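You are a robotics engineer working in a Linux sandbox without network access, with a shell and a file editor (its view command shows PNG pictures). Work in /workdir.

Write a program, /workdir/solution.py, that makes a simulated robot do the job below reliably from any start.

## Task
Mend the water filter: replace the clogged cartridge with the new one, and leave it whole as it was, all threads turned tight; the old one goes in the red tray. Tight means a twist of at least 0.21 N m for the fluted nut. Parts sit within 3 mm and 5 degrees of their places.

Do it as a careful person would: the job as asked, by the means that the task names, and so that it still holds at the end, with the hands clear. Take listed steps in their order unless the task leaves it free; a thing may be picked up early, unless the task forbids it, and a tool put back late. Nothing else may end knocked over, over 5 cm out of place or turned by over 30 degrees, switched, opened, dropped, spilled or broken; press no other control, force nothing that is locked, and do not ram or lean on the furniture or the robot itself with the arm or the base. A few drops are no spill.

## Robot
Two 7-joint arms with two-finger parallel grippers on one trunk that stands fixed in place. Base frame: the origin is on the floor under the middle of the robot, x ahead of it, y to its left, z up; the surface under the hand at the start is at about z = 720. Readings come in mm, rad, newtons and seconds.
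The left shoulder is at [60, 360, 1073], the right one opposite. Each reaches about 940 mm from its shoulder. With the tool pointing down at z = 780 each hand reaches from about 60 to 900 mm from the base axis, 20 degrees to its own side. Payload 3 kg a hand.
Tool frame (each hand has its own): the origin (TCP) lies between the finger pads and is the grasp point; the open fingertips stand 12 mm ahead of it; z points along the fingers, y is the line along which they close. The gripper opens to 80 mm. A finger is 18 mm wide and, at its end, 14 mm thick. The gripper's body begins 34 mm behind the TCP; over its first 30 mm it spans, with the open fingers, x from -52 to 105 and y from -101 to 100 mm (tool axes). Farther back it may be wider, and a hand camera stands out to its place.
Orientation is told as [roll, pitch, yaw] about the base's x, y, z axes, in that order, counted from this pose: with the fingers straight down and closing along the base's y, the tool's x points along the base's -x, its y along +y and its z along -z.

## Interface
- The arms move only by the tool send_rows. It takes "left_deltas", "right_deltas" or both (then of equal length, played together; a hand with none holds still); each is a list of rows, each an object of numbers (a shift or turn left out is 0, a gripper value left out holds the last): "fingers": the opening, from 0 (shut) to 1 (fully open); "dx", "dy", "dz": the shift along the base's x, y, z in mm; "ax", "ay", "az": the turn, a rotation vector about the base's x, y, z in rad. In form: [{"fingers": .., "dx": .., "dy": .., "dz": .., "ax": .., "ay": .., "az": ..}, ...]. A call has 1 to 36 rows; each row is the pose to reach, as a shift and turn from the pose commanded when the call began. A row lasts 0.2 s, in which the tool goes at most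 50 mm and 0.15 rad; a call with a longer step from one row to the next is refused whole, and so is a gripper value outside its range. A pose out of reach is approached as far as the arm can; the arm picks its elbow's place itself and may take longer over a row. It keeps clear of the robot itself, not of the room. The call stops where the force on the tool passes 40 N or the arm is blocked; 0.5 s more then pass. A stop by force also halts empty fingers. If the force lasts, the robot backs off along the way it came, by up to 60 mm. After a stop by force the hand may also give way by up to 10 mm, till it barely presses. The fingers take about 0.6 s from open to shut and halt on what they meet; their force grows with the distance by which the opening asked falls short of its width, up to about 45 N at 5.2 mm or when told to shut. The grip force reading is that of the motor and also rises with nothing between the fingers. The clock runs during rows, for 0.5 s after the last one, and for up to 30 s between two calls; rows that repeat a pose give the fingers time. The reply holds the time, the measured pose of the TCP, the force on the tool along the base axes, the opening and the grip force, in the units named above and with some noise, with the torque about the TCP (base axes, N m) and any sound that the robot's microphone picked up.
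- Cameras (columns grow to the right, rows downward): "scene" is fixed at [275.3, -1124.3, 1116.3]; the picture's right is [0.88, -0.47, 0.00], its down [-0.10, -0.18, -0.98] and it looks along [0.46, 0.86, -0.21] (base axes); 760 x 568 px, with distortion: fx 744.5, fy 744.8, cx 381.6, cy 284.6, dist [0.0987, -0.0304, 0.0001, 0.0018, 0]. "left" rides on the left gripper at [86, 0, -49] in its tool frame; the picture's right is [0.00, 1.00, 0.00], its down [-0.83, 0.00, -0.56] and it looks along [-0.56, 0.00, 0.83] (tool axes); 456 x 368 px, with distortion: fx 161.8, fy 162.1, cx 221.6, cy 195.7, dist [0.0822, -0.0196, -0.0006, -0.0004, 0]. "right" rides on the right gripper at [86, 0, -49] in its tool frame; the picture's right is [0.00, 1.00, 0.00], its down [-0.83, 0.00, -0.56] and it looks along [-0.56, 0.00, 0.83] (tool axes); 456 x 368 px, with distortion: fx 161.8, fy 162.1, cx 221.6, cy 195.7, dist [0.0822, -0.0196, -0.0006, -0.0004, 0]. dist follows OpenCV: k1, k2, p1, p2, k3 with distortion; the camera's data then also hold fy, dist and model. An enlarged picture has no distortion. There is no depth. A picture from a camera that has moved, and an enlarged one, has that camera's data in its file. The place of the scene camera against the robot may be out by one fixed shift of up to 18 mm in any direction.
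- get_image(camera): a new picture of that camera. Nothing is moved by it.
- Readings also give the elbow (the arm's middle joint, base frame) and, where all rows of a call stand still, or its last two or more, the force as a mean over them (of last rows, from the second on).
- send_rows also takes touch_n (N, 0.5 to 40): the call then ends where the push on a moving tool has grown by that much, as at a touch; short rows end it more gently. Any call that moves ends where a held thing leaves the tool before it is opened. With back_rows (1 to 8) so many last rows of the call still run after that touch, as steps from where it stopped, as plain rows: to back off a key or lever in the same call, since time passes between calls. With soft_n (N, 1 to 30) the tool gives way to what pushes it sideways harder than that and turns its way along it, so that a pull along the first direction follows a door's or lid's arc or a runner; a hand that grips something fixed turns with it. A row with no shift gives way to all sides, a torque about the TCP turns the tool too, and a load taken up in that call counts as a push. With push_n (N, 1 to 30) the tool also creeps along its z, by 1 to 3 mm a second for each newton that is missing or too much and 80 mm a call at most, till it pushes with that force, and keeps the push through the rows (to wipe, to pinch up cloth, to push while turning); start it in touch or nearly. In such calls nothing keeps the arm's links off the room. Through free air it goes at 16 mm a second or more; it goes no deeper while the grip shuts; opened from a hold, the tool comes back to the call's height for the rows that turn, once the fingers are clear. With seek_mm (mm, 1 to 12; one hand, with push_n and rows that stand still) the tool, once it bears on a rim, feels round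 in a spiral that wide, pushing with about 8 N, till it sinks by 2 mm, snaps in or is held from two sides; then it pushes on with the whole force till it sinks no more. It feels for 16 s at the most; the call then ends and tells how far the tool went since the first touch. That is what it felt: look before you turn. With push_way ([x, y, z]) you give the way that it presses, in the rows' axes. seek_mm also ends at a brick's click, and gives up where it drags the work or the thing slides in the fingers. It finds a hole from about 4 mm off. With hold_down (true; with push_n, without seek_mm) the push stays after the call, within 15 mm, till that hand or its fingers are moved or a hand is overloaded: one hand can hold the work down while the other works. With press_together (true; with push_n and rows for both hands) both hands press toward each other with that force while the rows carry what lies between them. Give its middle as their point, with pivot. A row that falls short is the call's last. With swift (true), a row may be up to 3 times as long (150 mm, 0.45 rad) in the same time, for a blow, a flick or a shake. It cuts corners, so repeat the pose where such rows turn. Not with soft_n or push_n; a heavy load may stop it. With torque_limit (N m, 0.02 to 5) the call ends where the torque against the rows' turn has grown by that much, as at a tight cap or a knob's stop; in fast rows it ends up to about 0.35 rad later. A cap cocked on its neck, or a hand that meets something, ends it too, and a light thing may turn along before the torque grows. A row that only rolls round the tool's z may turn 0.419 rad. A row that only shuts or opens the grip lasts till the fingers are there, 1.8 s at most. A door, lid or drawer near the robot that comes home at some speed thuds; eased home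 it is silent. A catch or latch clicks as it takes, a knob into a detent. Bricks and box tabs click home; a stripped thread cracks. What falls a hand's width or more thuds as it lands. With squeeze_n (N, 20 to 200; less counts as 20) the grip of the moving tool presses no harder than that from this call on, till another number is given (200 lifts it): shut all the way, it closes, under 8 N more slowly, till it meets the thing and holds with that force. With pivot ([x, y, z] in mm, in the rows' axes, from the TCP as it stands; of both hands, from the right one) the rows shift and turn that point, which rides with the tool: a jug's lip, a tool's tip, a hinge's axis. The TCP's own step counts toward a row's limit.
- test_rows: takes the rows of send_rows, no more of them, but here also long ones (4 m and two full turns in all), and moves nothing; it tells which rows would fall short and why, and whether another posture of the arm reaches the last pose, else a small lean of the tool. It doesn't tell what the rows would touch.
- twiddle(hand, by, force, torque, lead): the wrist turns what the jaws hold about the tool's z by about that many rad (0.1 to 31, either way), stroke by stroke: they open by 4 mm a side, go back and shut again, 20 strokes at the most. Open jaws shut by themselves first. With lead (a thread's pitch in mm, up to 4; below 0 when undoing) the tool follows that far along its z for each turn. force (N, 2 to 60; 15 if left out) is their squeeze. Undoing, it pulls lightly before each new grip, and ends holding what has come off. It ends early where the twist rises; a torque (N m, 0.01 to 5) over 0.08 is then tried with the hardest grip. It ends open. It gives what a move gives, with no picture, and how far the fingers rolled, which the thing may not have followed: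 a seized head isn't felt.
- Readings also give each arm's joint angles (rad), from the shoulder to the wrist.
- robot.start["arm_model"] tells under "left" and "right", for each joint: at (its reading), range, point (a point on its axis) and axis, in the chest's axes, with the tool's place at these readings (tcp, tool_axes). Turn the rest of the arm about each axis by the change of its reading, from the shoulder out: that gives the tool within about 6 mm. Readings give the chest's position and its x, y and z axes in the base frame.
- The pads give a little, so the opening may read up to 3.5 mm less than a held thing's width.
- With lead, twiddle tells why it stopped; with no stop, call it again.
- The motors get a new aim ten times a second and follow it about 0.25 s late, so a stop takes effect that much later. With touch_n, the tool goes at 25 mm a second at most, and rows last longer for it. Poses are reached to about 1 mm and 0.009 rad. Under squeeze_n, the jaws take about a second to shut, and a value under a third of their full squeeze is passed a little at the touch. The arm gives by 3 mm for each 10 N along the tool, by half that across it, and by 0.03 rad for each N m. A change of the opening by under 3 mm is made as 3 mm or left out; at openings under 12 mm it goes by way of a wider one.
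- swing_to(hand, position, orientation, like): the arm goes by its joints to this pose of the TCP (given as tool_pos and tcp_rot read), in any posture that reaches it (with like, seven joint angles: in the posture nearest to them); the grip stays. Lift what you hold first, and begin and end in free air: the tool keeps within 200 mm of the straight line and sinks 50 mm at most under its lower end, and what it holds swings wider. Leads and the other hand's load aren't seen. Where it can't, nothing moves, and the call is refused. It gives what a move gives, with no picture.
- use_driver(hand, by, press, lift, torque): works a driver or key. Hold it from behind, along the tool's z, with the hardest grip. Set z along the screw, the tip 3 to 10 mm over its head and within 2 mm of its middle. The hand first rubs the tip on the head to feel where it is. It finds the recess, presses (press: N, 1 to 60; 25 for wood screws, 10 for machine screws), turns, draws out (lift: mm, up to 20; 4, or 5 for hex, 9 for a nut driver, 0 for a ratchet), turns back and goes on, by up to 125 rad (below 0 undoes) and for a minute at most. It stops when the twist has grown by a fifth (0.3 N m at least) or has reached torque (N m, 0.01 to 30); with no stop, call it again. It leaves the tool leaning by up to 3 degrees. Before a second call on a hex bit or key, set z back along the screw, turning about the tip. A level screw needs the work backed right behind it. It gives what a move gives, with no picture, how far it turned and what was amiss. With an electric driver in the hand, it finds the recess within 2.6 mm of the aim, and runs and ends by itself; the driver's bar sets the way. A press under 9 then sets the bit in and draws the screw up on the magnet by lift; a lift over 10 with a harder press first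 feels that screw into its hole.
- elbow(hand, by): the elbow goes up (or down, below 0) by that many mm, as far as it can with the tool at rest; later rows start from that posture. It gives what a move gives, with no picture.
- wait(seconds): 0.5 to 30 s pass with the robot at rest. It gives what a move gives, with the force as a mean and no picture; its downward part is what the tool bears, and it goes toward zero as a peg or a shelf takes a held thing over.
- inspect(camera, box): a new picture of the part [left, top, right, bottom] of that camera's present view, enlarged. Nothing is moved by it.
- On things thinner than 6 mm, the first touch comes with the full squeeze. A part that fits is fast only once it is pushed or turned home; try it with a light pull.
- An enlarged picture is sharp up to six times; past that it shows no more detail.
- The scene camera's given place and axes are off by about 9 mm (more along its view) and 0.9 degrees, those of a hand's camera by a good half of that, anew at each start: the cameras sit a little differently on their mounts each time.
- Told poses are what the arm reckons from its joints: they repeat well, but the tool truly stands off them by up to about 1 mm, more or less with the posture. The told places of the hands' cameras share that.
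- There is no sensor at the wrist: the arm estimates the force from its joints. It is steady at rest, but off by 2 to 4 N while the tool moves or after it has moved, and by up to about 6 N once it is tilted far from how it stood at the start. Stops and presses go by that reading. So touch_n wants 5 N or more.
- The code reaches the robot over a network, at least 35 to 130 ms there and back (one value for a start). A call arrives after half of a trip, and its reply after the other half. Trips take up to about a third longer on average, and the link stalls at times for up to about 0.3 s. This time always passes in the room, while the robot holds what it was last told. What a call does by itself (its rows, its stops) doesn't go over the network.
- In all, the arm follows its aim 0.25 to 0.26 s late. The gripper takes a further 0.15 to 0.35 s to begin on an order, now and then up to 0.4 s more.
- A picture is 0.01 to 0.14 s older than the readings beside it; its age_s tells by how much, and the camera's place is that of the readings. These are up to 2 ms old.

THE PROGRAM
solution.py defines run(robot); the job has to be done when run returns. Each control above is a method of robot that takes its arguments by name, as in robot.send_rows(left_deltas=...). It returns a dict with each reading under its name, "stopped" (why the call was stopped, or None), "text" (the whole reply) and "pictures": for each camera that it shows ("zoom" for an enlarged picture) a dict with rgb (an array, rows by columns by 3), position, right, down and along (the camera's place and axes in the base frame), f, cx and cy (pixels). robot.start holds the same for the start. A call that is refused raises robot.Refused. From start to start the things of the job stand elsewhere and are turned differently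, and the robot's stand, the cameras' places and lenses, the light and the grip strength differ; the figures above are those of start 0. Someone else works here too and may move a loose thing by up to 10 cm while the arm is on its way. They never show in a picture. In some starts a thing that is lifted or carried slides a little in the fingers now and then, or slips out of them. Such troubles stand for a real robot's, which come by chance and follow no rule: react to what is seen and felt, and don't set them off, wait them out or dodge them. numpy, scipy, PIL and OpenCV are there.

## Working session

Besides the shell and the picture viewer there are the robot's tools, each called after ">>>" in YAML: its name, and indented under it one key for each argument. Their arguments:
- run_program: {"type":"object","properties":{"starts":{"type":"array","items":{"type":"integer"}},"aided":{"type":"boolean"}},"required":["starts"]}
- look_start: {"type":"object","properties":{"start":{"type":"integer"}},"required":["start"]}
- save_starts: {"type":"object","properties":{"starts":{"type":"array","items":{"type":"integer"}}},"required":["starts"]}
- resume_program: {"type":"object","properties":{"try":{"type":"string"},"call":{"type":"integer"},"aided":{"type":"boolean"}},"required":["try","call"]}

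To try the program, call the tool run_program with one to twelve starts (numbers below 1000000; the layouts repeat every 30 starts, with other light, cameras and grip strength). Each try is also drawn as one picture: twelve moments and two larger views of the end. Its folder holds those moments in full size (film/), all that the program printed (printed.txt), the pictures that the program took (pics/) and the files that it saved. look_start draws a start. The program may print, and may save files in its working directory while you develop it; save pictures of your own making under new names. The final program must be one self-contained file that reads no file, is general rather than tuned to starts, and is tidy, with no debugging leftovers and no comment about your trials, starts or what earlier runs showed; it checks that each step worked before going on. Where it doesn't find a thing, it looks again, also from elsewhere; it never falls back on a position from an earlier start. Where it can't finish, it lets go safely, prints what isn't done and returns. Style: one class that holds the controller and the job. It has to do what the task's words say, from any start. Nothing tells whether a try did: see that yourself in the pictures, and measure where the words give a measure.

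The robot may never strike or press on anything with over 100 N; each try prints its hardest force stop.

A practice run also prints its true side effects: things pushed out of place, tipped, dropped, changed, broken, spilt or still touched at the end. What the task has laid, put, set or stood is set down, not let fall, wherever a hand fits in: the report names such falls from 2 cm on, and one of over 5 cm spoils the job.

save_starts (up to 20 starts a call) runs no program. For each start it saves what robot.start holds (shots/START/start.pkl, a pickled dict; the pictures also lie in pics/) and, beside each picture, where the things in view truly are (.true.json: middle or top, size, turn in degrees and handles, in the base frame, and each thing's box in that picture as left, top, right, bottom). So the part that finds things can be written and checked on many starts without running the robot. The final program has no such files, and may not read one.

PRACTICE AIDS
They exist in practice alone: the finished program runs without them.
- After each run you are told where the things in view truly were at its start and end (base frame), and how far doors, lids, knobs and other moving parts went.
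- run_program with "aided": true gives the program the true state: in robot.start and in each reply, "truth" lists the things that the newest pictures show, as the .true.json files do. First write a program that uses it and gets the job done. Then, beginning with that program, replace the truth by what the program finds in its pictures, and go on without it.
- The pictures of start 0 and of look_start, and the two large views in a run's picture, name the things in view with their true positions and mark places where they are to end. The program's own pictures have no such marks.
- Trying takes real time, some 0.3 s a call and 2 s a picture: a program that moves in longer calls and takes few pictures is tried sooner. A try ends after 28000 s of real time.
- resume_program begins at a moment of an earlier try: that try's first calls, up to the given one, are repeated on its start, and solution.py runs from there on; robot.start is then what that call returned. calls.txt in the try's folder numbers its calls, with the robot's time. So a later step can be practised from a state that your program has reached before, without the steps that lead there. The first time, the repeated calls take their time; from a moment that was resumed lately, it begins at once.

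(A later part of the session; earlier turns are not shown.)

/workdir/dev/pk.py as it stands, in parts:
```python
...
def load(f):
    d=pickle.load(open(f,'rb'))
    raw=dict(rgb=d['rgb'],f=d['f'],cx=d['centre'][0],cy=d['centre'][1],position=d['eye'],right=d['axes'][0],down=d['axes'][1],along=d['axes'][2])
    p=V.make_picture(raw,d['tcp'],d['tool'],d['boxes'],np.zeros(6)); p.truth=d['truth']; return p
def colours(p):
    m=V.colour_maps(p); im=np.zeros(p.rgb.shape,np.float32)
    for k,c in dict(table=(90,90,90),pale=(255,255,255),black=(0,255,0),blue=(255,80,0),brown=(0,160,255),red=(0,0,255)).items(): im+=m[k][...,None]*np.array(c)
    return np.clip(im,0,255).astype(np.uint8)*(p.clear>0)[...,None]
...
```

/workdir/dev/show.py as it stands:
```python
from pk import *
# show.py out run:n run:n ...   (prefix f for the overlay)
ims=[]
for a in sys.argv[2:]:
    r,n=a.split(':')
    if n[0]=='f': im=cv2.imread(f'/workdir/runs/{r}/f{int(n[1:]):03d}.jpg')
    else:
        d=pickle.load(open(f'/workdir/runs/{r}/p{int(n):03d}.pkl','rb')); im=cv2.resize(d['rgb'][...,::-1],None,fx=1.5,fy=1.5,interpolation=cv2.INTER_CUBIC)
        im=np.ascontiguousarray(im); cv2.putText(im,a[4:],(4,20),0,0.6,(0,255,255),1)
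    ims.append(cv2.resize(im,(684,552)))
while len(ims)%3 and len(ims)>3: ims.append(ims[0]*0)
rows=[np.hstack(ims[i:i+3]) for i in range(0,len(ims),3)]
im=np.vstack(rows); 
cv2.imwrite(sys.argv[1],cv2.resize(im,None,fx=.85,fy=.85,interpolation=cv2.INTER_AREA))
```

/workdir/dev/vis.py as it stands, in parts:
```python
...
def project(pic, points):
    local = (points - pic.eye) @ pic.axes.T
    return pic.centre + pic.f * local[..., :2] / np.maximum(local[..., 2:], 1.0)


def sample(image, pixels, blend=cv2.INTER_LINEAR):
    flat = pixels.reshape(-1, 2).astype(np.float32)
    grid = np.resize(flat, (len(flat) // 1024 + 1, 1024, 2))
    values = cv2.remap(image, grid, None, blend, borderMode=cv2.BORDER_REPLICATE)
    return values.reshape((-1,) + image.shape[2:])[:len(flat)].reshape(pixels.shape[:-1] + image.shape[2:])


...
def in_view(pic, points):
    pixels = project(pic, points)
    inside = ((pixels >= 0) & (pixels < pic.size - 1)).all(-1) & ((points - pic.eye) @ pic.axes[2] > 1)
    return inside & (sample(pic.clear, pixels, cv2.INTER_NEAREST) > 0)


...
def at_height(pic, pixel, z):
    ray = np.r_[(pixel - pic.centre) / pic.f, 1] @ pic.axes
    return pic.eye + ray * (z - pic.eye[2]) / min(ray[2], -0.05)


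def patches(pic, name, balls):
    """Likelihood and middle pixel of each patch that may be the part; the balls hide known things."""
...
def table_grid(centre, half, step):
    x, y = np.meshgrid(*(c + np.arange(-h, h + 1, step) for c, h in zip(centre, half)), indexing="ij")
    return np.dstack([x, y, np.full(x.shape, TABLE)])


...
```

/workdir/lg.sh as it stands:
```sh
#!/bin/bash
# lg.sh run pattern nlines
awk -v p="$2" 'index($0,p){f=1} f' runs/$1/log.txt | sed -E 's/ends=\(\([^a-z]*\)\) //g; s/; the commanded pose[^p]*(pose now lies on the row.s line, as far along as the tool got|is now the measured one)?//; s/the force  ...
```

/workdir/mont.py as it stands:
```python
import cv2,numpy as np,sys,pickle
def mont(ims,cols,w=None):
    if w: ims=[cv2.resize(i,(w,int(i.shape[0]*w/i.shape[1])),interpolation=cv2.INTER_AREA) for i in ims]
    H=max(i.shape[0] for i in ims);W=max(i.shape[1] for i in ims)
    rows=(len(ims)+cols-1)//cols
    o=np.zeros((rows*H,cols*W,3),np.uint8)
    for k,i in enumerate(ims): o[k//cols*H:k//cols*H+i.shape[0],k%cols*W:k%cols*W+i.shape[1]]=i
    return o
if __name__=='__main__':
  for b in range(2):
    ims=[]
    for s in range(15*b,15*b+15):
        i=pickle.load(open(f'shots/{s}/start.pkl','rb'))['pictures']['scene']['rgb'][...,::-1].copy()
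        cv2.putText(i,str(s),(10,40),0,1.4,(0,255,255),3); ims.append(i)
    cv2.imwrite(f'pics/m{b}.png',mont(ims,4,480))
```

>>> run_program:
  starts: [42,44,45,46,47,48,49,50,51,52,53,54]
  aided: true

```text
start 42: the program ran to its end; ended at 624 s after 285 calls; force stops 0; side effects: wf nut on the floor; picture: runs/018_start42/film.png
truly, at the start (base frame, mm): water filter base middle [762.0, -116.0, 802.0], turned -131.0 degrees; new cartridge middle [860.0, 78.0, 762.0], turned -143.0 degrees; sealing cap middle [765.0, -92.0, 840.0], turned -131.0 degrees; clear filter housing middle [765.0, -92.0, 810.0], turned -131.0 degrees; fluted nut middle [765.0, -92.0, 880.0], turned -131.0 degrees; clogged cartridge middle [765.0, -92.0, 790.0], turned -131.0 degrees; scrap top [831.0, -426.0, 724.0], turned -105.0 degrees
truly, at the end (base frame, mm): water filter base middle [762.0, -116.0, 802.0], turned -131.0 degrees; new cartridge middle [860.0, 78.0, 762.0], turned -143.0 degrees; sealing cap middle [765.0, -92.0, 840.0], turned -131.0 degrees; clear filter housing middle [765.0, -92.0, 810.0], turned -131.0 degrees; fluted nut middle [442.0, -1152.0, 14.0], turned 87.0 degrees; clogged cartridge middle [765.0, -92.0, 790.0], turned -131.0 degrees; scrap top [831.0, -426.0, 724.0], turned -105.0 degrees
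forced ('nut', 'off')
#61 set_down: LEFT TOOL
#95 bring: the fluted nut was not found
#126 bring: the fluted nut was not found
Stopped: the fluted nut was not found. Not done: clogged cartridge to the tray, new cartridge to the rod, sealing cap to the rod, housing to the rod, fluted nut to the rod.

start 44: the program ran to its end; ended at 1111 s after 454 calls; force stops 0; side effects: none; picture: runs/018_start44/film.png
truly, at the start (base frame, mm): water filter base middle [795.0, 66.0, 802.0], turned -97.0 degrees; new cartridge middle [663.0, 290.0, 762.0], turned 77.0 degrees; sealing cap middle [785.0, 88.0, 840.0], turned -97.0 degrees; clear filter housing middle [785.0, 88.0, 810.0], turned -97.0 degrees; fluted nut middle [785.0, 88.0, 880.0], turned -97.0 degrees; clogged cartridge middle [785.0, 88.0, 790.0], turned -97.0 degrees; scrap top [784.0, -360.0, 724.0], turned -78.0 degrees; red tray middle [784.0, -360.0, 735.0], turned -78.0 degrees
truly, at the end (base frame, mm): water filter base middle [795.0, 66.0, 802.0], turned -97.0 degrees; new cartridge middle [784.0, 88.0, 790.0], turned 39.0 degrees; sealing cap middle [785.0, 88.0, 840.0], turned -94.0 degrees; clear filter housing middle [785.0, 89.0, 810.0], turned -89.0 degrees; fluted nut middle [785.0, 88.0, 880.0], turned -106.0 degrees; clogged cartridge middle [785.0, -362.0, 766.0], turned -129.0 degrees; scrap top [784.0, -360.0, 724.0], turned -78.0 degrees; red tray middle [784.0, -360.0, 735.0], turned -78.0 degrees
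forced ('housing', 'off')
#80 take: LEFT TOOL
#167 sight_part: the new cartridge is not where it was
forced ('new', 'on')
#234 thread_on: LEFT TOOL
forced ('new', 'on')

start 45: the program ran to its end; ended at 1097 s after 552 calls; force stops 0; side effects: none; picture: runs/018_start45/film.png
truly, at the start (base frame, mm): water filter base middle [759.0, -41.0, 802.0], turned -46.0 degrees; new cartridge middle [820.0, 168.0, 762.0], turned -21.0 degrees; sealing cap middle [736.0, -35.0, 840.0], turned -46.0 degrees; clear filter housing middle [736.0, -35.0, 810.0], turned -46.0 degrees; fluted nut middle [736.0, -35.0, 880.0], turned -46.0 degrees; clogged cartridge middle [736.0, -35.0, 790.0], turned -46.0 degrees; scrap top [736.0, -313.0, 724.0], turned -74.0 degrees; red tray middle [736.0, -313.0, 735.0], turned -74.0 degrees
truly, at the end (base frame, mm): water filter base middle [759.0, -41.0, 802.0], turned -46.0 degrees; new cartridge middle [736.0, -35.0, 790.0], turned -50.0 degrees; sealing cap middle [735.0, -36.0, 840.0], turned -53.0 degrees; clear filter housing middle [600.0, -206.0, 782.0], turned -55.0 degrees; fluted nut middle [583.0, -27.0, 728.0], turned 144.0 degrees; clogged cartridge middle [732.0, -350.0, 766.0], turned -69.0 degrees; scrap top [736.0, -313.0, 724.0], turned -74.0 degrees; red tray middle [736.0, -313.0, 735.0], turned -74.0 degrees
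#61 set_down: LEFT TOOL
forced ('cap', 'on')
#208 thread_on: LEFT TOOL
forced ('housing', 'on')
#277 take: LEFT TOOL
#318 bring: the housing was not found
#356 bring: the housing was not found
Stopped: the housing was not found. Not done: housing to the rod, fluted nut to the rod.

start 46: the program ran to its end; ended at 1212 s after 478 calls; force stops 0; side effects: none; picture: runs/018_start46/film.png
truly, at the start (base frame, mm): water filter base middle [738.0, 74.0, 802.0], turned -109.0 degrees; new cartridge middle [816.0, 236.0, 762.0], turned -128.0 degrees; sealing cap middle [733.0, 98.0, 840.0], turned -109.0 degrees; clear filter housing middle [733.0, 98.0, 810.0], turned -109.0 degrees; fluted nut middle [733.0, 98.0, 880.0], turned -109.0 degrees; clogged cartridge middle [733.0, 98.0, 790.0], turned -109.0 degrees; scrap top [783.0, -202.0, 724.0], turned -63.0 degrees; red tray middle [783.0, -202.0, 735.0], turned -63.0 degrees
truly, at the end (base frame, mm): 
forced ('old', 'off')
#125 set_down: LEFT TOOL
forced ('old', 'off')
#172 take: LEFT TOOL
forced ('new', 'on')

start 47: the program ran to its end; ended at 1157 s after 583 calls; force stops 0; side effects: wf nut on the floor; picture: runs/018_start47/film.png
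truly, at the start (base frame, mm): water filter base middle [761.0, -26.0, 802.0], turned -48.0 degrees; new cartridge middle [764.0, 221.0, 762.0], turned -36.0 degrees; sealing cap middle [738.0, -20.0, 840.0], turned -48.0 degrees; clear filter housing middle [738.0, -20.0, 810.0], turned -48.0 degrees; fluted nut middle [738.0, -20.0, 880.0], turned -48.0 degrees; clogged cartridge middle [738.0, -20.0, 790.0], turned -48.0 degrees; scrap top [660.0, -296.0, 724.0], turned -68.0 degrees; red tray middle [660.0, -296.0, 735.0], turned -68.0 degrees
truly, at the end (base frame, mm): water filter base middle [761.0, -26.0, 802.0], turned -48.0 degrees; new cartridge middle [737.0, -20.0, 790.0], turned -51.0 degrees; sealing cap middle [739.0, -19.0, 840.0], turned -42.0 degrees; clear filter housing middle [739.0, -20.0, 810.0], turned -40.0 degrees; fluted nut middle [-263.0, -1446.0, 14.0], turned -139.0 degrees; clogged cartridge middle [662.0, -297.0, 766.0], turned -66.0 degrees; scrap top [660.0, -296.0, 724.0], turned -68.0 degrees; red tray middle [660.0, -296.0, 735.0], turned -68.0 degrees
forced ('housing', 'off')
#82 set_down: LEFT TOOL
#122 take: LEFT TOOL
forced ('housing', 'on')
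#281 take: LEFT TOOL
#322 take: LEFT TOOL
#389 thread_on: LEFT TOOL
#420 take: the nut did not come off
#446 take: the nut did not come off
Stopped: the nut did not come off. Not done: fluted nut to the rod.

start 48: the program ran to its end; ended at 653 s after 297 calls; force stops 0; side effects: wf nut on the floor; picture: runs/018_start48/film.png
truly, at the start (base frame, mm): water filter base middle [717.0, -3.0, 802.0], turned -26.0 degrees; new cartridge middle [675.0, 197.0, 762.0], turned 112.0 degrees; sealing cap middle [693.0, -6.0, 840.0], turned -26.0 degrees; clear filter housing middle [693.0, -6.0, 810.0], turned -26.0 degrees; fluted nut middle [693.0, -6.0, 880.0], turned -26.0 degrees; clogged cartridge middle [693.0, -6.0, 790.0], turned -26.0 degrees; scrap top [717.0, -319.0, 724.0], turned -95.0 degrees; red tray middle [717.0, -319.0, 735.0], turned -95.0 degrees
truly, at the end (base frame, mm): water filter base middle [717.0, -3.0, 802.0], turned -26.0 degrees; new cartridge middle [675.0, 197.0, 762.0], turned 112.0 degrees; sealing cap middle [694.0, -6.0, 840.0], turned -26.0 degrees; clear filter housing middle [694.0, -6.0, 810.0], turned -26.0 degrees; fluted nut middle [1173.0, 716.0, 8.0], turned 107.0 degrees; clogged cartridge middle [693.0, -6.0, 790.0], turned -26.0 degrees; scrap top [717.0, -319.0, 724.0], turned -95.0 degrees; red tray middle [717.0, -319.0, 735.0], turned -95.0 degrees
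forced ('nut', 'off')
#60 set_down: LEFT TOOL
#97 bring: the fluted nut was not found
#130 bring: the fluted nut was not found
Stopped: the fluted nut was not found. Not done: clogged cartridge to the tray, new cartridge to the rod, sealing cap to the rod, housing to the rod, fluted nut to the rod.

start 49: the program ran to its end; ended at 975 s after 385 calls; force stops 0; side effects: none; picture: runs/018_start49/film.png
truly, at the start (base frame, mm): water filter base middle [803.0, 73.0, 802.0], turned -34.0 degrees; new cartridge middle [744.0, 272.0, 762.0], turned 27.0 degrees; sealing cap middle [779.0, 74.0, 840.0], turned -34.0 degrees; clear filter housing middle [779.0, 74.0, 810.0], turned -34.0 degrees; fluted nut middle [779.0, 74.0, 880.0], turned -34.0 degrees; clogged cartridge middle [779.0, 74.0, 790.0], turned -34.0 degrees; scrap top [741.0, -222.0, 724.0], turned -82.0 degrees; red tray middle [741.0, -222.0, 735.0], turned -82.0 degrees
truly, at the end (base frame, mm): water filter base middle [803.0, 73.0, 802.0], turned -34.0 degrees; new cartridge middle [779.0, 73.0, 790.0], turned 11.0 degrees; sealing cap middle [779.0, 73.0, 840.0], turned -34.0 degrees; clear filter housing middle [779.0, 75.0, 810.0], turned 83.0 degrees; fluted nut middle [779.0, 74.0, 880.0], turned -61.0 degrees; clogged cartridge middle [740.0, -221.0, 766.0], turned -54.0 degrees; scrap top [741.0, -222.0, 724.0], turned -82.0 degrees
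forced ('housing', 'off')
#79 take: LEFT TOOL
forced ('housing', 'off')
#108 take: LEFT TOOL
forced ('housing', 'off')

start 50: the program ran to its end; ended at 1061 s after 424 calls; force stops 0; side effects: none; picture: runs/018_start50/film.png
truly, at the start (base frame, mm): water filter base middle [813.0, 65.0, 802.0], turned -40.0 degrees; new cartridge middle [658.0, 240.0, 762.0], turned 39.0 degrees; sealing cap middle [789.0, 68.0, 840.0], turned -40.0 degrees; clear filter housing middle [789.0, 68.0, 810.0], turned -40.0 degrees; fluted nut middle [789.0, 68.0, 880.0], turned -40.0 degrees; clogged cartridge middle [789.0, 68.0, 790.0], turned -40.0 degrees; scrap top [745.0, -349.0, 724.0], turned -114.0 degrees
truly, at the end (base frame, mm): water filter base middle [813.0, 65.0, 802.0], turned -41.0 degrees; new cartridge middle [789.0, 69.0, 790.0], turned 16.0 degrees; sealing cap middle [790.0, 68.0, 840.0], turned -43.0 degrees; clear filter housing middle [789.0, 69.0, 810.0], turned 38.0 degrees; fluted nut middle [789.0, 68.0, 880.0], turned -67.0 degrees; clogged cartridge middle [743.0, -349.0, 766.0], turned -69.0 degrees; scrap top [745.0, -349.0, 724.0], turned -114.0 degrees; red tray middle [745.0, -349.0, 735.0], turned -114.0 degrees
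forced ('housing', 'off')
#81 take: LEFT TOOL
forced ('housing', 'off')
#113 set_down: LEFT TOOL
forced ('housing', 'off')

start 51: the program ran to its end; ended at 653 s after 265 calls; force stops 0; side effects: wf nut on the floor; picture: runs/018_start51/film.png
truly, at the start (base frame, mm): water filter base middle [738.0, -9.0, 802.0], turned -54.0 degrees; new cartridge middle [676.0, 235.0, 762.0], turned 59.0 degrees; sealing cap middle [715.0, 0.0, 840.0], turned -54.0 degrees; clear filter housing middle [715.0, 0.0, 810.0], turned -54.0 degrees; fluted nut middle [715.0, 0.0, 880.0], turned -54.0 degrees; clogged cartridge middle [715.0, 0.0, 790.0], turned -54.0 degrees; scrap top [734.0, -311.0, 724.0], turned -112.0 degrees; red tray middle [734.0, -311.0, 735.0], turned -112.0 degrees
truly, at the end (base frame, mm): water filter base middle [738.0, -9.0, 802.0], turned -54.0 degrees; new cartridge middle [676.0, 235.0, 762.0], turned 59.0 degrees; sealing cap middle [716.0, 0.0, 840.0], turned -54.0 degrees; clear filter housing middle [716.0, 0.0, 810.0], turned -54.0 degrees; fluted nut middle [622.0, -543.0, 14.0], turned -102.0 degrees; clogged cartridge middle [716.0, -1.0, 790.0], turned -54.0 degrees; scrap top [734.0, -311.0, 724.0], turned -112.0 degrees; red tray middle [734.0, -311.0, 735.0], turned -112.0 degrees
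forced ('nut', 'off')
#61 set_down: LEFT TOOL
#90 take: the nut did not come off
#119 take: the nut did not come off
Stopped: the nut did not come off. Not done: clogged cartridge to the tray, new cartridge to the rod, sealing cap to the rod, housing to the rod, fluted nut to the rod.

start 52: the program ran to its end; ended at 1030 s after 397 calls; force stops 0; side effects: none; picture: runs/018_start52/film.png
truly, at the start (base frame, mm): water filter base middle [803.0, 180.0, 802.0], turned -126.0 degrees; new cartridge middle [795.0, -86.0, 762.0], turned 79.0 degrees; sealing cap middle [804.0, 204.0, 840.0], turned -126.0 degrees; clear filter housing middle [804.0, 204.0, 810.0], turned -126.0 degrees; fluted nut middle [804.0, 204.0, 880.0], turned -126.0 degrees; clogged cartridge middle [804.0, 204.0, 790.0], turned -126.0 degrees; scrap top [769.0, -412.0, 724.0], turned -100.0 degrees
truly, at the end (base frame, mm): water filter base middle [803.0, 180.0, 802.0], turned -125.0 degrees; new cartridge middle [803.0, 204.0, 790.0], turned 101.0 degrees; sealing cap middle [805.0, 204.0, 840.0], turned -125.0 degrees; clear filter housing middle [805.0, 204.0, 810.0], turned -125.0 degrees; fluted nut middle [804.0, 204.0, 880.0], turned -98.0 degrees; clogged cartridge middle [765.0, -414.0, 766.0], turned 179.0 degrees; scrap top [769.0, -412.0, 724.0], turned -100.0 degrees; red tray middle [769.0, -412.0, 735.0], turned -100.0 degrees
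forced ('nut', 'off')
#62 set_down: LEFT TOOL
forced ('nut', 'off')
#99 take: LEFT TOOL
forced ('housing', 'off')

start 53: the program ran to its end; ended at 658 s after 271 calls; force stops 0; side effects: none; picture: runs/018_start53/film.png
truly, at the start (base frame, mm): water filter base middle [724.0, 46.0, 802.0], turned -104.0 degrees; new cartridge middle [739.0, 216.0, 762.0], turned -109.0 degrees; sealing cap middle [716.0, 69.0, 840.0], turned -104.0 degrees; clear filter housing middle [716.0, 69.0, 810.0], turned -104.0 degrees; fluted nut middle [716.0, 69.0, 880.0], turned -104.0 degrees; clogged cartridge middle [716.0, 69.0, 790.0], turned -104.0 degrees; scrap top [839.0, -292.0, 724.0], turned -94.0 degrees
truly, at the end (base frame, mm): water filter base middle [724.0, 46.0, 802.0], turned -104.0 degrees; new cartridge middle [739.0, 216.0, 762.0], turned -109.0 degrees; sealing cap middle [716.0, 69.0, 840.0], turned -104.0 degrees; clear filter housing middle [716.0, 69.0, 810.0], turned -104.0 degrees; fluted nut middle [583.0, -170.0, 728.0], turned -154.0 degrees; clogged cartridge middle [716.0, 69.0, 790.0], turned -104.0 degrees; scrap top [839.0, -292.0, 724.0], turned -94.0 degrees
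forced ('nut', 'off')
#63 set_down: LEFT TOOL
#94 take: the nut did not come off
#123 take: the nut did not come off
Stopped: the nut did not come off. Not done: clogged cartridge to the tray, new cartridge to the rod, sealing cap to the rod, housing to the rod, fluted nut to the rod.

start 54: the program ran to its end; ended at 837 s after 287 calls; force stops 0; side effects: none; picture: runs/018_start54/film.png
truly, at the start (base frame, mm): water filter base middle [760.0, 18.0, 802.0], turned -53.0 degrees; new cartridge middle [875.0, 215.0, 762.0], turned 45.0 degrees; sealing cap middle [738.0, 26.0, 840.0], turned -53.0 degrees; clear filter housing middle [738.0, 26.0, 810.0], turned -53.0 degrees; fluted nut middle [738.0, 26.0, 880.0], turned -53.0 degrees; clogged cartridge middle [738.0, 26.0, 790.0], turned -53.0 degrees; scrap top [789.0, -297.0, 724.0], turned -77.0 degrees; red tray middle [789.0, -297.0, 735.0], turned -77.0 degrees
truly, at the end (base frame, mm): water filter base middle [760.0, 18.0, 802.0], turned -53.0 degrees; new cartridge middle [737.0, 26.0, 790.0], turned 29.0 degrees; sealing cap middle [738.0, 26.0, 840.0], turned -48.0 degrees; clear filter housing middle [738.0, 27.0, 810.0], turned -49.0 degrees; fluted nut middle [737.0, 26.0, 880.0], turned -64.0 degrees; clogged cartridge middle [789.0, -300.0, 766.0], turned -77.0 degrees; scrap top [789.0, -297.0, 724.0], turned -77.0 degrees
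```

```bash
cd /workdir; ./lg.sh 018_start53 "FORCED DROP" 32 200; echo; ./lg.sh 018_start45 "FORCED DROP ('housing" 45 170
```

```text
[294s #63]    FORCED DROP ('nut', 'off') (1, 0.8822871868389626) [680.9, 6.2, 913.1] 0.0
[294s #63] !! set_down a move of the right hand failed (the held thing left the tool)
[294s #63] get_clear ()
[297s #65] take_stock ()
[297s #65] search_rod (nut)
[304s #68]    truth fluted nut [583.0, -170.0, 728.0] 0 -154.0
[304s #68]    fit p068 stack foot [702.2 75.1 879.6] d [-13.9 6.2 3.57] lean 0.0 score 0.52
[304s #68]    fit p068 stack foot [701.9 76.5 882.2] d [-0.25 1.39 2.67] lean 6.6 score 0.61
[304s #68] find_base ()
[317s #77] sight_part (left,new,[0.00 0.00])
[320s #80]    fit p080 new foot [738.3 216.8 719.5] d [-0.02 0.05 0.10] lean 0.0 score 0.88
[320s #80] bring (nut,table)
[320s #80] plan (nut,table) -> {name=nut site=table spot=[585.0 20.0 720.0] angles=[0.00 -0.00] merit=994.32 margin=30.00} 
[320s #80] take (nut,{hand=right start=[0.00 -0.00] hold=None margin=30.00 strain=0.00})
[329s #83]    fit p083 stack foot [715.8 68.8 719.7] d [-0.98 -0.83 -0.25] lean 0.0 score 0.61
[329s #84]    fit p084 nut foot [714.5 67.4 866.2] d [-1.35 -1.39 -10.3] lean 0.0 score 0.08
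[329s #85]    fit p085 stack foot [705.4 61.1 874.5] d [-10.5 -7.7 -1.51] lean 0.0 score 0.58
[329s #85]    fit p085 stack foot [703.8 61.0 876.2] d [-1.60 -0.09 1.67] lean 3.5 score 0.64
[335s #89] feel_down (right,[704.5 60.3 891.1],0) -> -0.53 
[339s #90]    twiddle {'hand': 'right', 'by': -31, 'force': 25, 'torque': 1.0, 'lead': -1.25} STOP the jaws are shut, and hold nothing pos [704.9, 60.2, 890.6] F [-0.9, 1.4, -2.3] T [-0.13, 0.02, -0.0
[341s #91]    twiddle {'hand': 'right', 'by': -31, 'force': 25, 'torque': 1.0, 'lead': -1.25} STOP the jaws are shut, and hold nothing pos [704.9, 60.2, 890.6] F [-0.9, 1.5, -2.4] T [-0.13, 0.02, -0.0
[343s #92]    twiddle {'hand': 'right', 'by': -31, 'force': 25, 'torque': 1.0, 'lead': -1.25} STOP the jaws are shut, and hold nothing pos [704.9, 60.2, 890.6] F [-0.9, 1.5, -2.4] T [-0.12, 0.02, -0.0
[345s #93]    twiddle {'hand': 'right', 'by': -31, 'force': 25, 'torque': 1.0, 'lead': -1.25} STOP the jaws are shut, and hold nothing pos [704.9, 60.2, 890.6] F [-0.9, 1.4, -2.5] T [-0.12, 0.02, -0.0
[347s #94]    twiddle {'hand': 'right', 'by': -31, 'force': 25, 'torque': 1.0, 'lead': -1.25} STOP the jaws are shut, and hold nothing pos [704.9, 60.2, 890.6] F [-1.0, 1.5, -2.4] T [-0.14, 0.0, -0.05
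[347s #94] !! take the nut did not come off
[347s #94] get_clear ()
[350s #96] take_stock ()
[350s #96] find_base ()
[367s #106] sight_part (left,new,[0.00 0.00])
[370s #109]    fit p109 new foot [738.4 216.7 719.4] d [0.13 -0.02 -0.09] lean 0.0 score 0.89
[370s #109] bring (nut,table)
[370s #109] plan (nut,table) -> {name=nut site=table spot=[585.0 20.0 720.0] angles=[0.00 -0.00] merit=994.36 margin=30.00} 

[680s #277]    FORCED DROP ('housing', 'on') (1, 0.02110221238589649) [599.6, -206.2, 894.3] 0.0
[680s #277] !! take a move of the right hand failed (the held thing left the tool)
[680s #277] get_clear ()
[684s #279] take_stock ()
[684s #279] search_rod (housing)
[686s #281]    truth clear filter housing [600.0, -206.0, 782.0] 0 -55.0
[686s #281]    fit p281 stack foot [723.4 -42.2 751.9] d [-12.0 -7.4 -62.1] lean 0.0 score 0.17
[686s #281]    fit p281 stack foot [715.0 -42.9 746.1] d [-8.4 -0.68 -5.8] lean 3.2 score 0.29
[686s #281] find_base ()
[700s #290] sight_part (right,nut,[0.00 0.00])
[704s #293]    fit p293 nut foot [585.1 -25.6 734.7] d [0.22 -0.09 -0.51] lean 180.0 score 0.78
[704s #293] sight_part (right,old,[0.00 0.00])
[708s #296]    fit p296 new foot [732.3 -349.9 725.4] d [-0.16 -0.26 0.18] lean 0.0 score 0.77
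[708s #296] bring (housing,rod)
[708s #296] search_table (housing)
[719s #302] identify (housing,[618.4 -313.0 745.0])
[734s #310] identify (housing,[586.5 -288.8 745.0])
[744s #318] !! bring the housing was not found
[744s #318] get_clear ()
[745s #319] take_stock ()
[745s #319] find_base ()
[757s #328] sight_part (right,nut,[0.00 0.00])
[761s #331]    fit p331 nut foot [585.3 -25.4 734.5] d [0.13 0.19 -0.24] lean 180.0 score 0.79
[761s #331] sight_part (right,old,[0.00 0.00])
[765s #334]    fit p334 new foot [732.3 -349.7 725.4] d [0.03 0.14 -0.04] lean 0.0 score 0.78
[765s #334] bring (housing,rod)
[765s #334] search_table (housing)
[775s #340] identify (housing,[620.0 -312.0 745.0])
[791s #348] identify (housing,[586.9 -288.5 745.0])
[801s #356] !! bring the housing was not found
[801s #356] get_clear ()
[802s #357] take_stock ()
[802s #357] find_base ()
[814s #366] sight_part (right,nut,[0.00 0.00])
[817s #369]    fit p369 nut foot [585.3 -25.5 734.3] d [-0.01 -0.10 -0.17] lean 180.0 score 0.77
[817s #369] sight_part (right,old,[0.00 0.00])
[822s #372]    fit p372 new foot [732.2 -349.7 725.2] d [-0.17 0.08 -0.19] lean 0.0 score 0.77
[822s #372] bring (housing,rod)
[822s #372] search_table (housing)
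[832s #378] identify (housing,[617.0 -316.4 745.0])
[848s #386] identify (housing,[586.6 -288.8 745.0])
[858s #394] identify (housing,[633.0 -144.6 745.0])
[861s #396] !! bring the housing was not found
[861s #396] get_clear ()
[862s #397] take_stock ()
```

```bash
cd /workdir/dev; ls ../runs/018_start45/p30*.pkl; python show.py /tmp/a.png 018_start53:f68 018_start53:f85 018_start45:302 018_start45:305 018_start45:313 018_start45:396
```

```text
../runs/018_start45/p302.pkl
../runs/018_start45/p304.pkl
../runs/018_start45/p307.pklTraceback (most recent call last):
  File "/workdir/dev/show.py", line 8, in <module>
    d=pickle.load(open(f'/workdir/runs/{r}/p{int(n):03d}.pkl','rb')); im=cv2.resize(d['rgb'][...,::-1],None,fx=1.5,fy=1.5,interpolation=cv2.INTER_CUBIC)
                  ~~~~^^^^^^^^^^^^^^^^^^^^^^^^^^^^^^^^^^^^^^^^^^^^^
FileNotFoundError: [Errno 2] No such file or directory: '/workdir/runs/018_start45/p305.pkl'
```

```bash
cd /workdir/dev; ls ../runs/018_start45/p31*.pkl; python show.py /tmp/a.png 018_start53:f68 018_start53:f85 018_start45:302 018_start45:304 018_start45:312 018_start45:396
```

```text
../runs/018_start45/p310.pkl
../runs/018_start45/p312.pkl
../runs/018_start45/p315.pkl
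../runs/018_start45/p318.pkl
```

View /tmp/a.png

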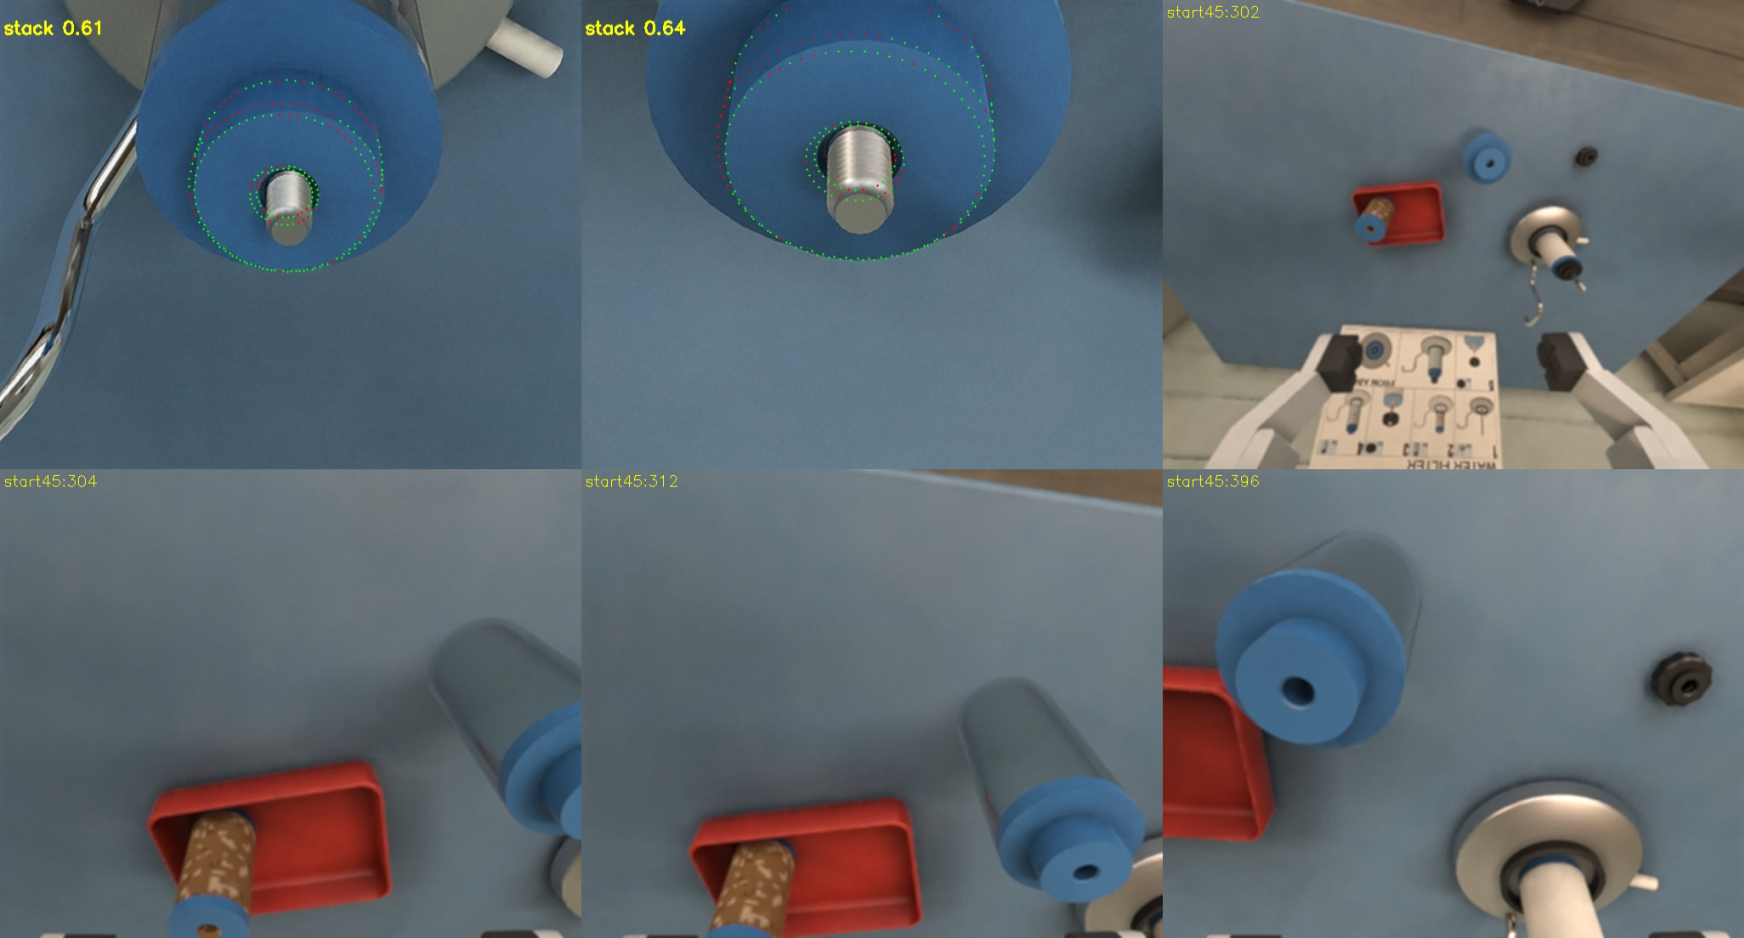

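```bash
cd /workdir/dev; cat > t10.py <<'EOF'
from pk import *
ims=[]
for n in (300,302,396):
    try: p=load(f'/workdir/runs/018_start45/p{n}.pkl')
    except FileNotFoundError: p=load(f'/workdir/runs/018_start45/p{n-1}.pkl')
    balls=np.array([[0,0,0,1.]])
    print(n,p.eye,[(round(l,2),V.at_height(p,px,745),V.at_height(p,px,835)) for l,px in V.patches(p,'housing',balls)])
    ims.append(np.vstack([p.rgb[...,::-1],colours(p)]))
cv2.imwrite('/tmp/a.png',np.hstack(ims))
EOF
python t10.py
```

```text
300 [ 553.   226.9 1110.4] [(np.float64(0.98), array([ 618.4, -313. ,  745. ]), array([ 602.3, -180. ,  835. ])), (np.float64(0.59), array([ 767.4, -469.1,  745. ]), array([ 714.6, -297.7,  835. ])), (np.float64(0.16), array([ 782.9, -101.2,  745. ]), array([726.3, -20.4, 835. ]))]
302 [ 552.5 -268.1 1107.5] []
396 [ 535.6 -183.5  959.9] []
```

View /tmp/a.png

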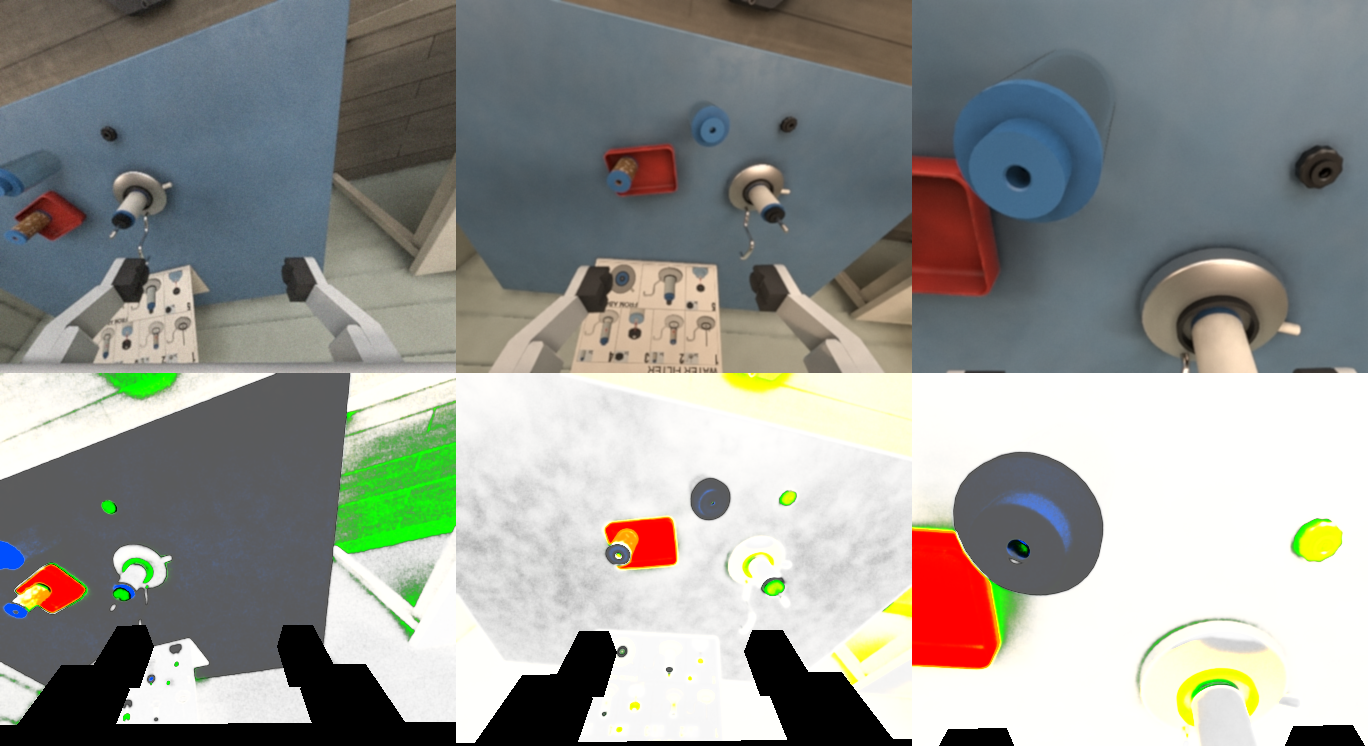

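```bash
cd /workdir/dev; cat > t11.py <<'EOF'
from pk import *
import re
zone=V.table_grid((700,-20),(140,380),6).reshape(-1,3)
seen={}
for d in sorted(glob.glob('/workdir/runs/01[3-8]_start*')):
    s=int(d.split('start')[-1]); fs=sorted(glob.glob(d+'/p*.pkl'))
    if s in seen or not fs: continue
    seen[s]=1; out=f"{s:3d}"
    for f in fs[:2]:
        p=load(f); lg=np.log(cv2.GaussianBlur(p.rgb.astype(np.float32),(0,0),.6)+8)
        v=V.sample(lg,V.project(p,zone[V.in_view(p,zone)])); w=v[:,0]-v[:,2]; m=np.median(w); t=np.abs(w-m)<.25
        out+=f" | {m:.2f} [{np.percentile(w[t],3)-m:.2f} {np.percentile(w[t],97)-m:.2f}] g {np.median(v[:,1]):.2f} rg {np.median(v[:,0]-v[:,1]):.2f}"
    print(out)
EOF
python t11.py
```

```text
  0 | -0.39 [-0.05 0.05] g 4.67 rg -0.23 | -0.40 [-0.04 0.06] g 4.73 rg -0.24
 11 | -0.29 [-0.04 0.06] g 4.93 rg -0.20 | -0.32 [-0.04 0.07] g 4.97 rg -0.22
 13 | -0.33 [-0.05 0.05] g 4.90 rg -0.22 | -0.41 [-0.05 0.06] g 4.75 rg -0.24
 17 | -0.32 [-0.04 0.10] g 4.81 rg -0.20 | -0.38 [-0.05 0.10] g 4.61 rg -0.24
 18 | -0.28 [-0.05 0.11] g 4.53 rg -0.19 | -0.21 [-0.05 0.13] g 4.64 rg -0.16
  2 | -0.36 [-0.03 0.06] g 4.90 rg -0.22 | -0.31 [-0.03 0.07] g 4.92 rg -0.20
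 22 | -0.27 [-0.04 0.05] g 4.76 rg -0.17 | -0.33 [-0.04 0.07] g 4.92 rg -0.20
 27 | -0.37 [-0.04 0.08] g 4.88 rg -0.23 | -0.32 [-0.04 0.08] g 4.82 rg -0.21
 29 | -0.39 [-0.06 0.08] g 4.89 rg -0.23 | -0.39 [-0.04 0.10] g 4.73 rg -0.24
  5 | -0.37 [-0.03 0.07] g 4.96 rg -0.22 | -0.40 [-0.04 0.08] g 5.11 rg -0.24
  1 | -0.34 [-0.05 0.07] g 4.80 rg -0.22 | -0.37 [-0.05 0.08] g 4.89 rg -0.24
 10 | -0.51 [-0.04 0.06] g 4.86 rg -0.33 | -0.45 [-0.04 0.07] g 4.98 rg -0.28
 12 | -0.38 [-0.04 0.06] g 4.94 rg -0.21 | -0.43 [-0.03 0.07] g 4.94 rg -0.23
 14 | -0.38 [-0.03 0.05] g 4.76 rg -0.22 | -0.37 [-0.03 0.05] g 4.84 rg -0.20
 15 | -0.30 [-0.04 0.07] g 4.70 rg -0.20 | -0.28 [-0.04 0.08] g 4.73 rg -0.18
 16 | -0.38 [-0.08 0.08] g 4.89 rg -0.24 | -0.36 [-0.08 0.10] g 4.89 rg -0.21
  3 | -0.31 [-0.05 0.10] g 4.90 rg -0.19 | -0.44 [-0.05 0.10] g 4.78 rg -0.28
  4 | -0.37 [-0.04 0.08] g 4.68 rg -0.23 | -0.20 [-0.04 0.07] g 4.62 rg -0.13
  6 | -0.33 [-0.05 0.09] g 4.75 rg -0.19 | -0.37 [-0.04 0.10] g 4.67 rg -0.22
  8 | -0.38 [-0.04 0.05] g 4.51 rg -0.21 | -0.31 [-0.03 0.07] g 4.76 rg -0.18
 20 | -0.32 [-0.04 0.06] g 4.74 rg -0.20 | -0.31 [-0.04 0.07] g 4.73 rg -0.20
 21 | -0.30 [-0.04 0.09] g 4.73 rg -0.20 | -0.32 [-0.05 0.11] g 4.64 rg -0.20
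 23 | -0.25 [-0.04 0.07] g 4.89 rg -0.15 | -0.25 [-0.04 0.09] g 4.73 rg -0.18
 24 | -0.32 [-0.03 0.06] g 4.66 rg -0.22 | -0.32 [-0.04 0.06] g 4.61 rg -0.22
 25 | -0.37 [-0.04 0.12] g 4.70 rg -0.21 | -0.36 [-0.04 0.11] g 4.86 rg -0.22
 28 | -0.37 [-0.04 0.06] g 4.84 rg -0.24 | -0.35 [-0.04 0.07] g 4.88 rg -0.22
 30 | -0.22 [-0.04 0.06] g 4.81 rg -0.15 | -0.28 [-0.06 0.07] g 5.00 rg -0.19
 31 | -0.37 [-0.04 0.06] g 4.78 rg -0.23 | -0.34 [-0.04 0.07] g 4.89 rg -0.23
 32 | -0.27 [-0.03 0.06] g 4.80 rg -0.18 | -0.24 [-0.03 0.06] g 4.80 rg -0.16
 35 | -0.33 [-0.03 0.06] g 4.81 rg -0.20 | -0.32 [-0.04 0.08] g 4.92 rg -0.20
 37 | -0.38 [-0.05 0.07] g 4.72 rg -0.22 | -0.45 [-0.05 0.07] g 4.84 rg -0.25
 39 | -0.27 [-0.03 0.08] g 4.86 rg -0.17 | -0.31 [-0.04 0.08] g 4.81 rg -0.20
 41 | -0.34 [-0.04 0.06] g 4.78 rg -0.20 | -0.35 [-0.04 0.06] g 4.58 rg -0.20
 43 | -0.38 [-0.04 0.05] g 4.88 rg -0.23 | -0.39 [-0.03 0.07] g 4.93 rg -0.24
 42 | -0.35 [-0.06 0.06] g 5.01 rg -0.22 | -0.30 [-0.04 0.08] g 4.94 rg -0.19
 44 | -0.40 [-0.04 0.07] g 5.00 rg -0.27 | -0.33 [-0.04 0.07] g 4.89 rg -0.23
 45 | -0.30 [-0.05 0.08] g 4.76 rg -0.17 | -0.16 [-0.05 0.09] g 4.69 rg -0.11
 46 | -0.29 [-0.04 0.07] g 4.92 rg -0.18 | -0.35 [-0.05 0.07] g 4.85 rg -0.23
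 47 | -0.26 [-0.06 0.12] g 4.74 rg -0.15 | -0.26 [-0.07 0.13] g 4.78 rg -0.16
 48 | -0.43 [-0.05 0.08] g 5.06 rg -0.27 | -0.35 [-0.06 0.12] g 4.72 rg -0.23
 49 | -0.36 [-0.04 0.06] g 4.94 rg -0.23 | -0.38 [-0.04 0.07] g 4.88 rg -0.24
 50 | -0.41 [-0.03 0.05] g 5.12 rg -0.24 | -0.41 [-0.04 0.05] g 4.90 rg -0.23
 51 | -0.27 [-0.06 0.13] g 4.92 rg -0.18 | -0.32 [-0.07 0.14] g 4.78 rg -0.21
 52 | -0.45 [-0.05 0.06] g 4.85 rg -0.26 | -0.40 [-0.04 0.07] g 4.91 rg -0.23
 53 | -0.37 [-0.04 0.06] g 4.71 rg -0.23 | -0.30 [-0.04 0.08] g 4.86 rg -0.18
 54 | -0.39 [-0.04 0.06] g 4.84 rg -0.23 | -0.31 [-0.04 0.06] g 4.69 rg -0.20
```

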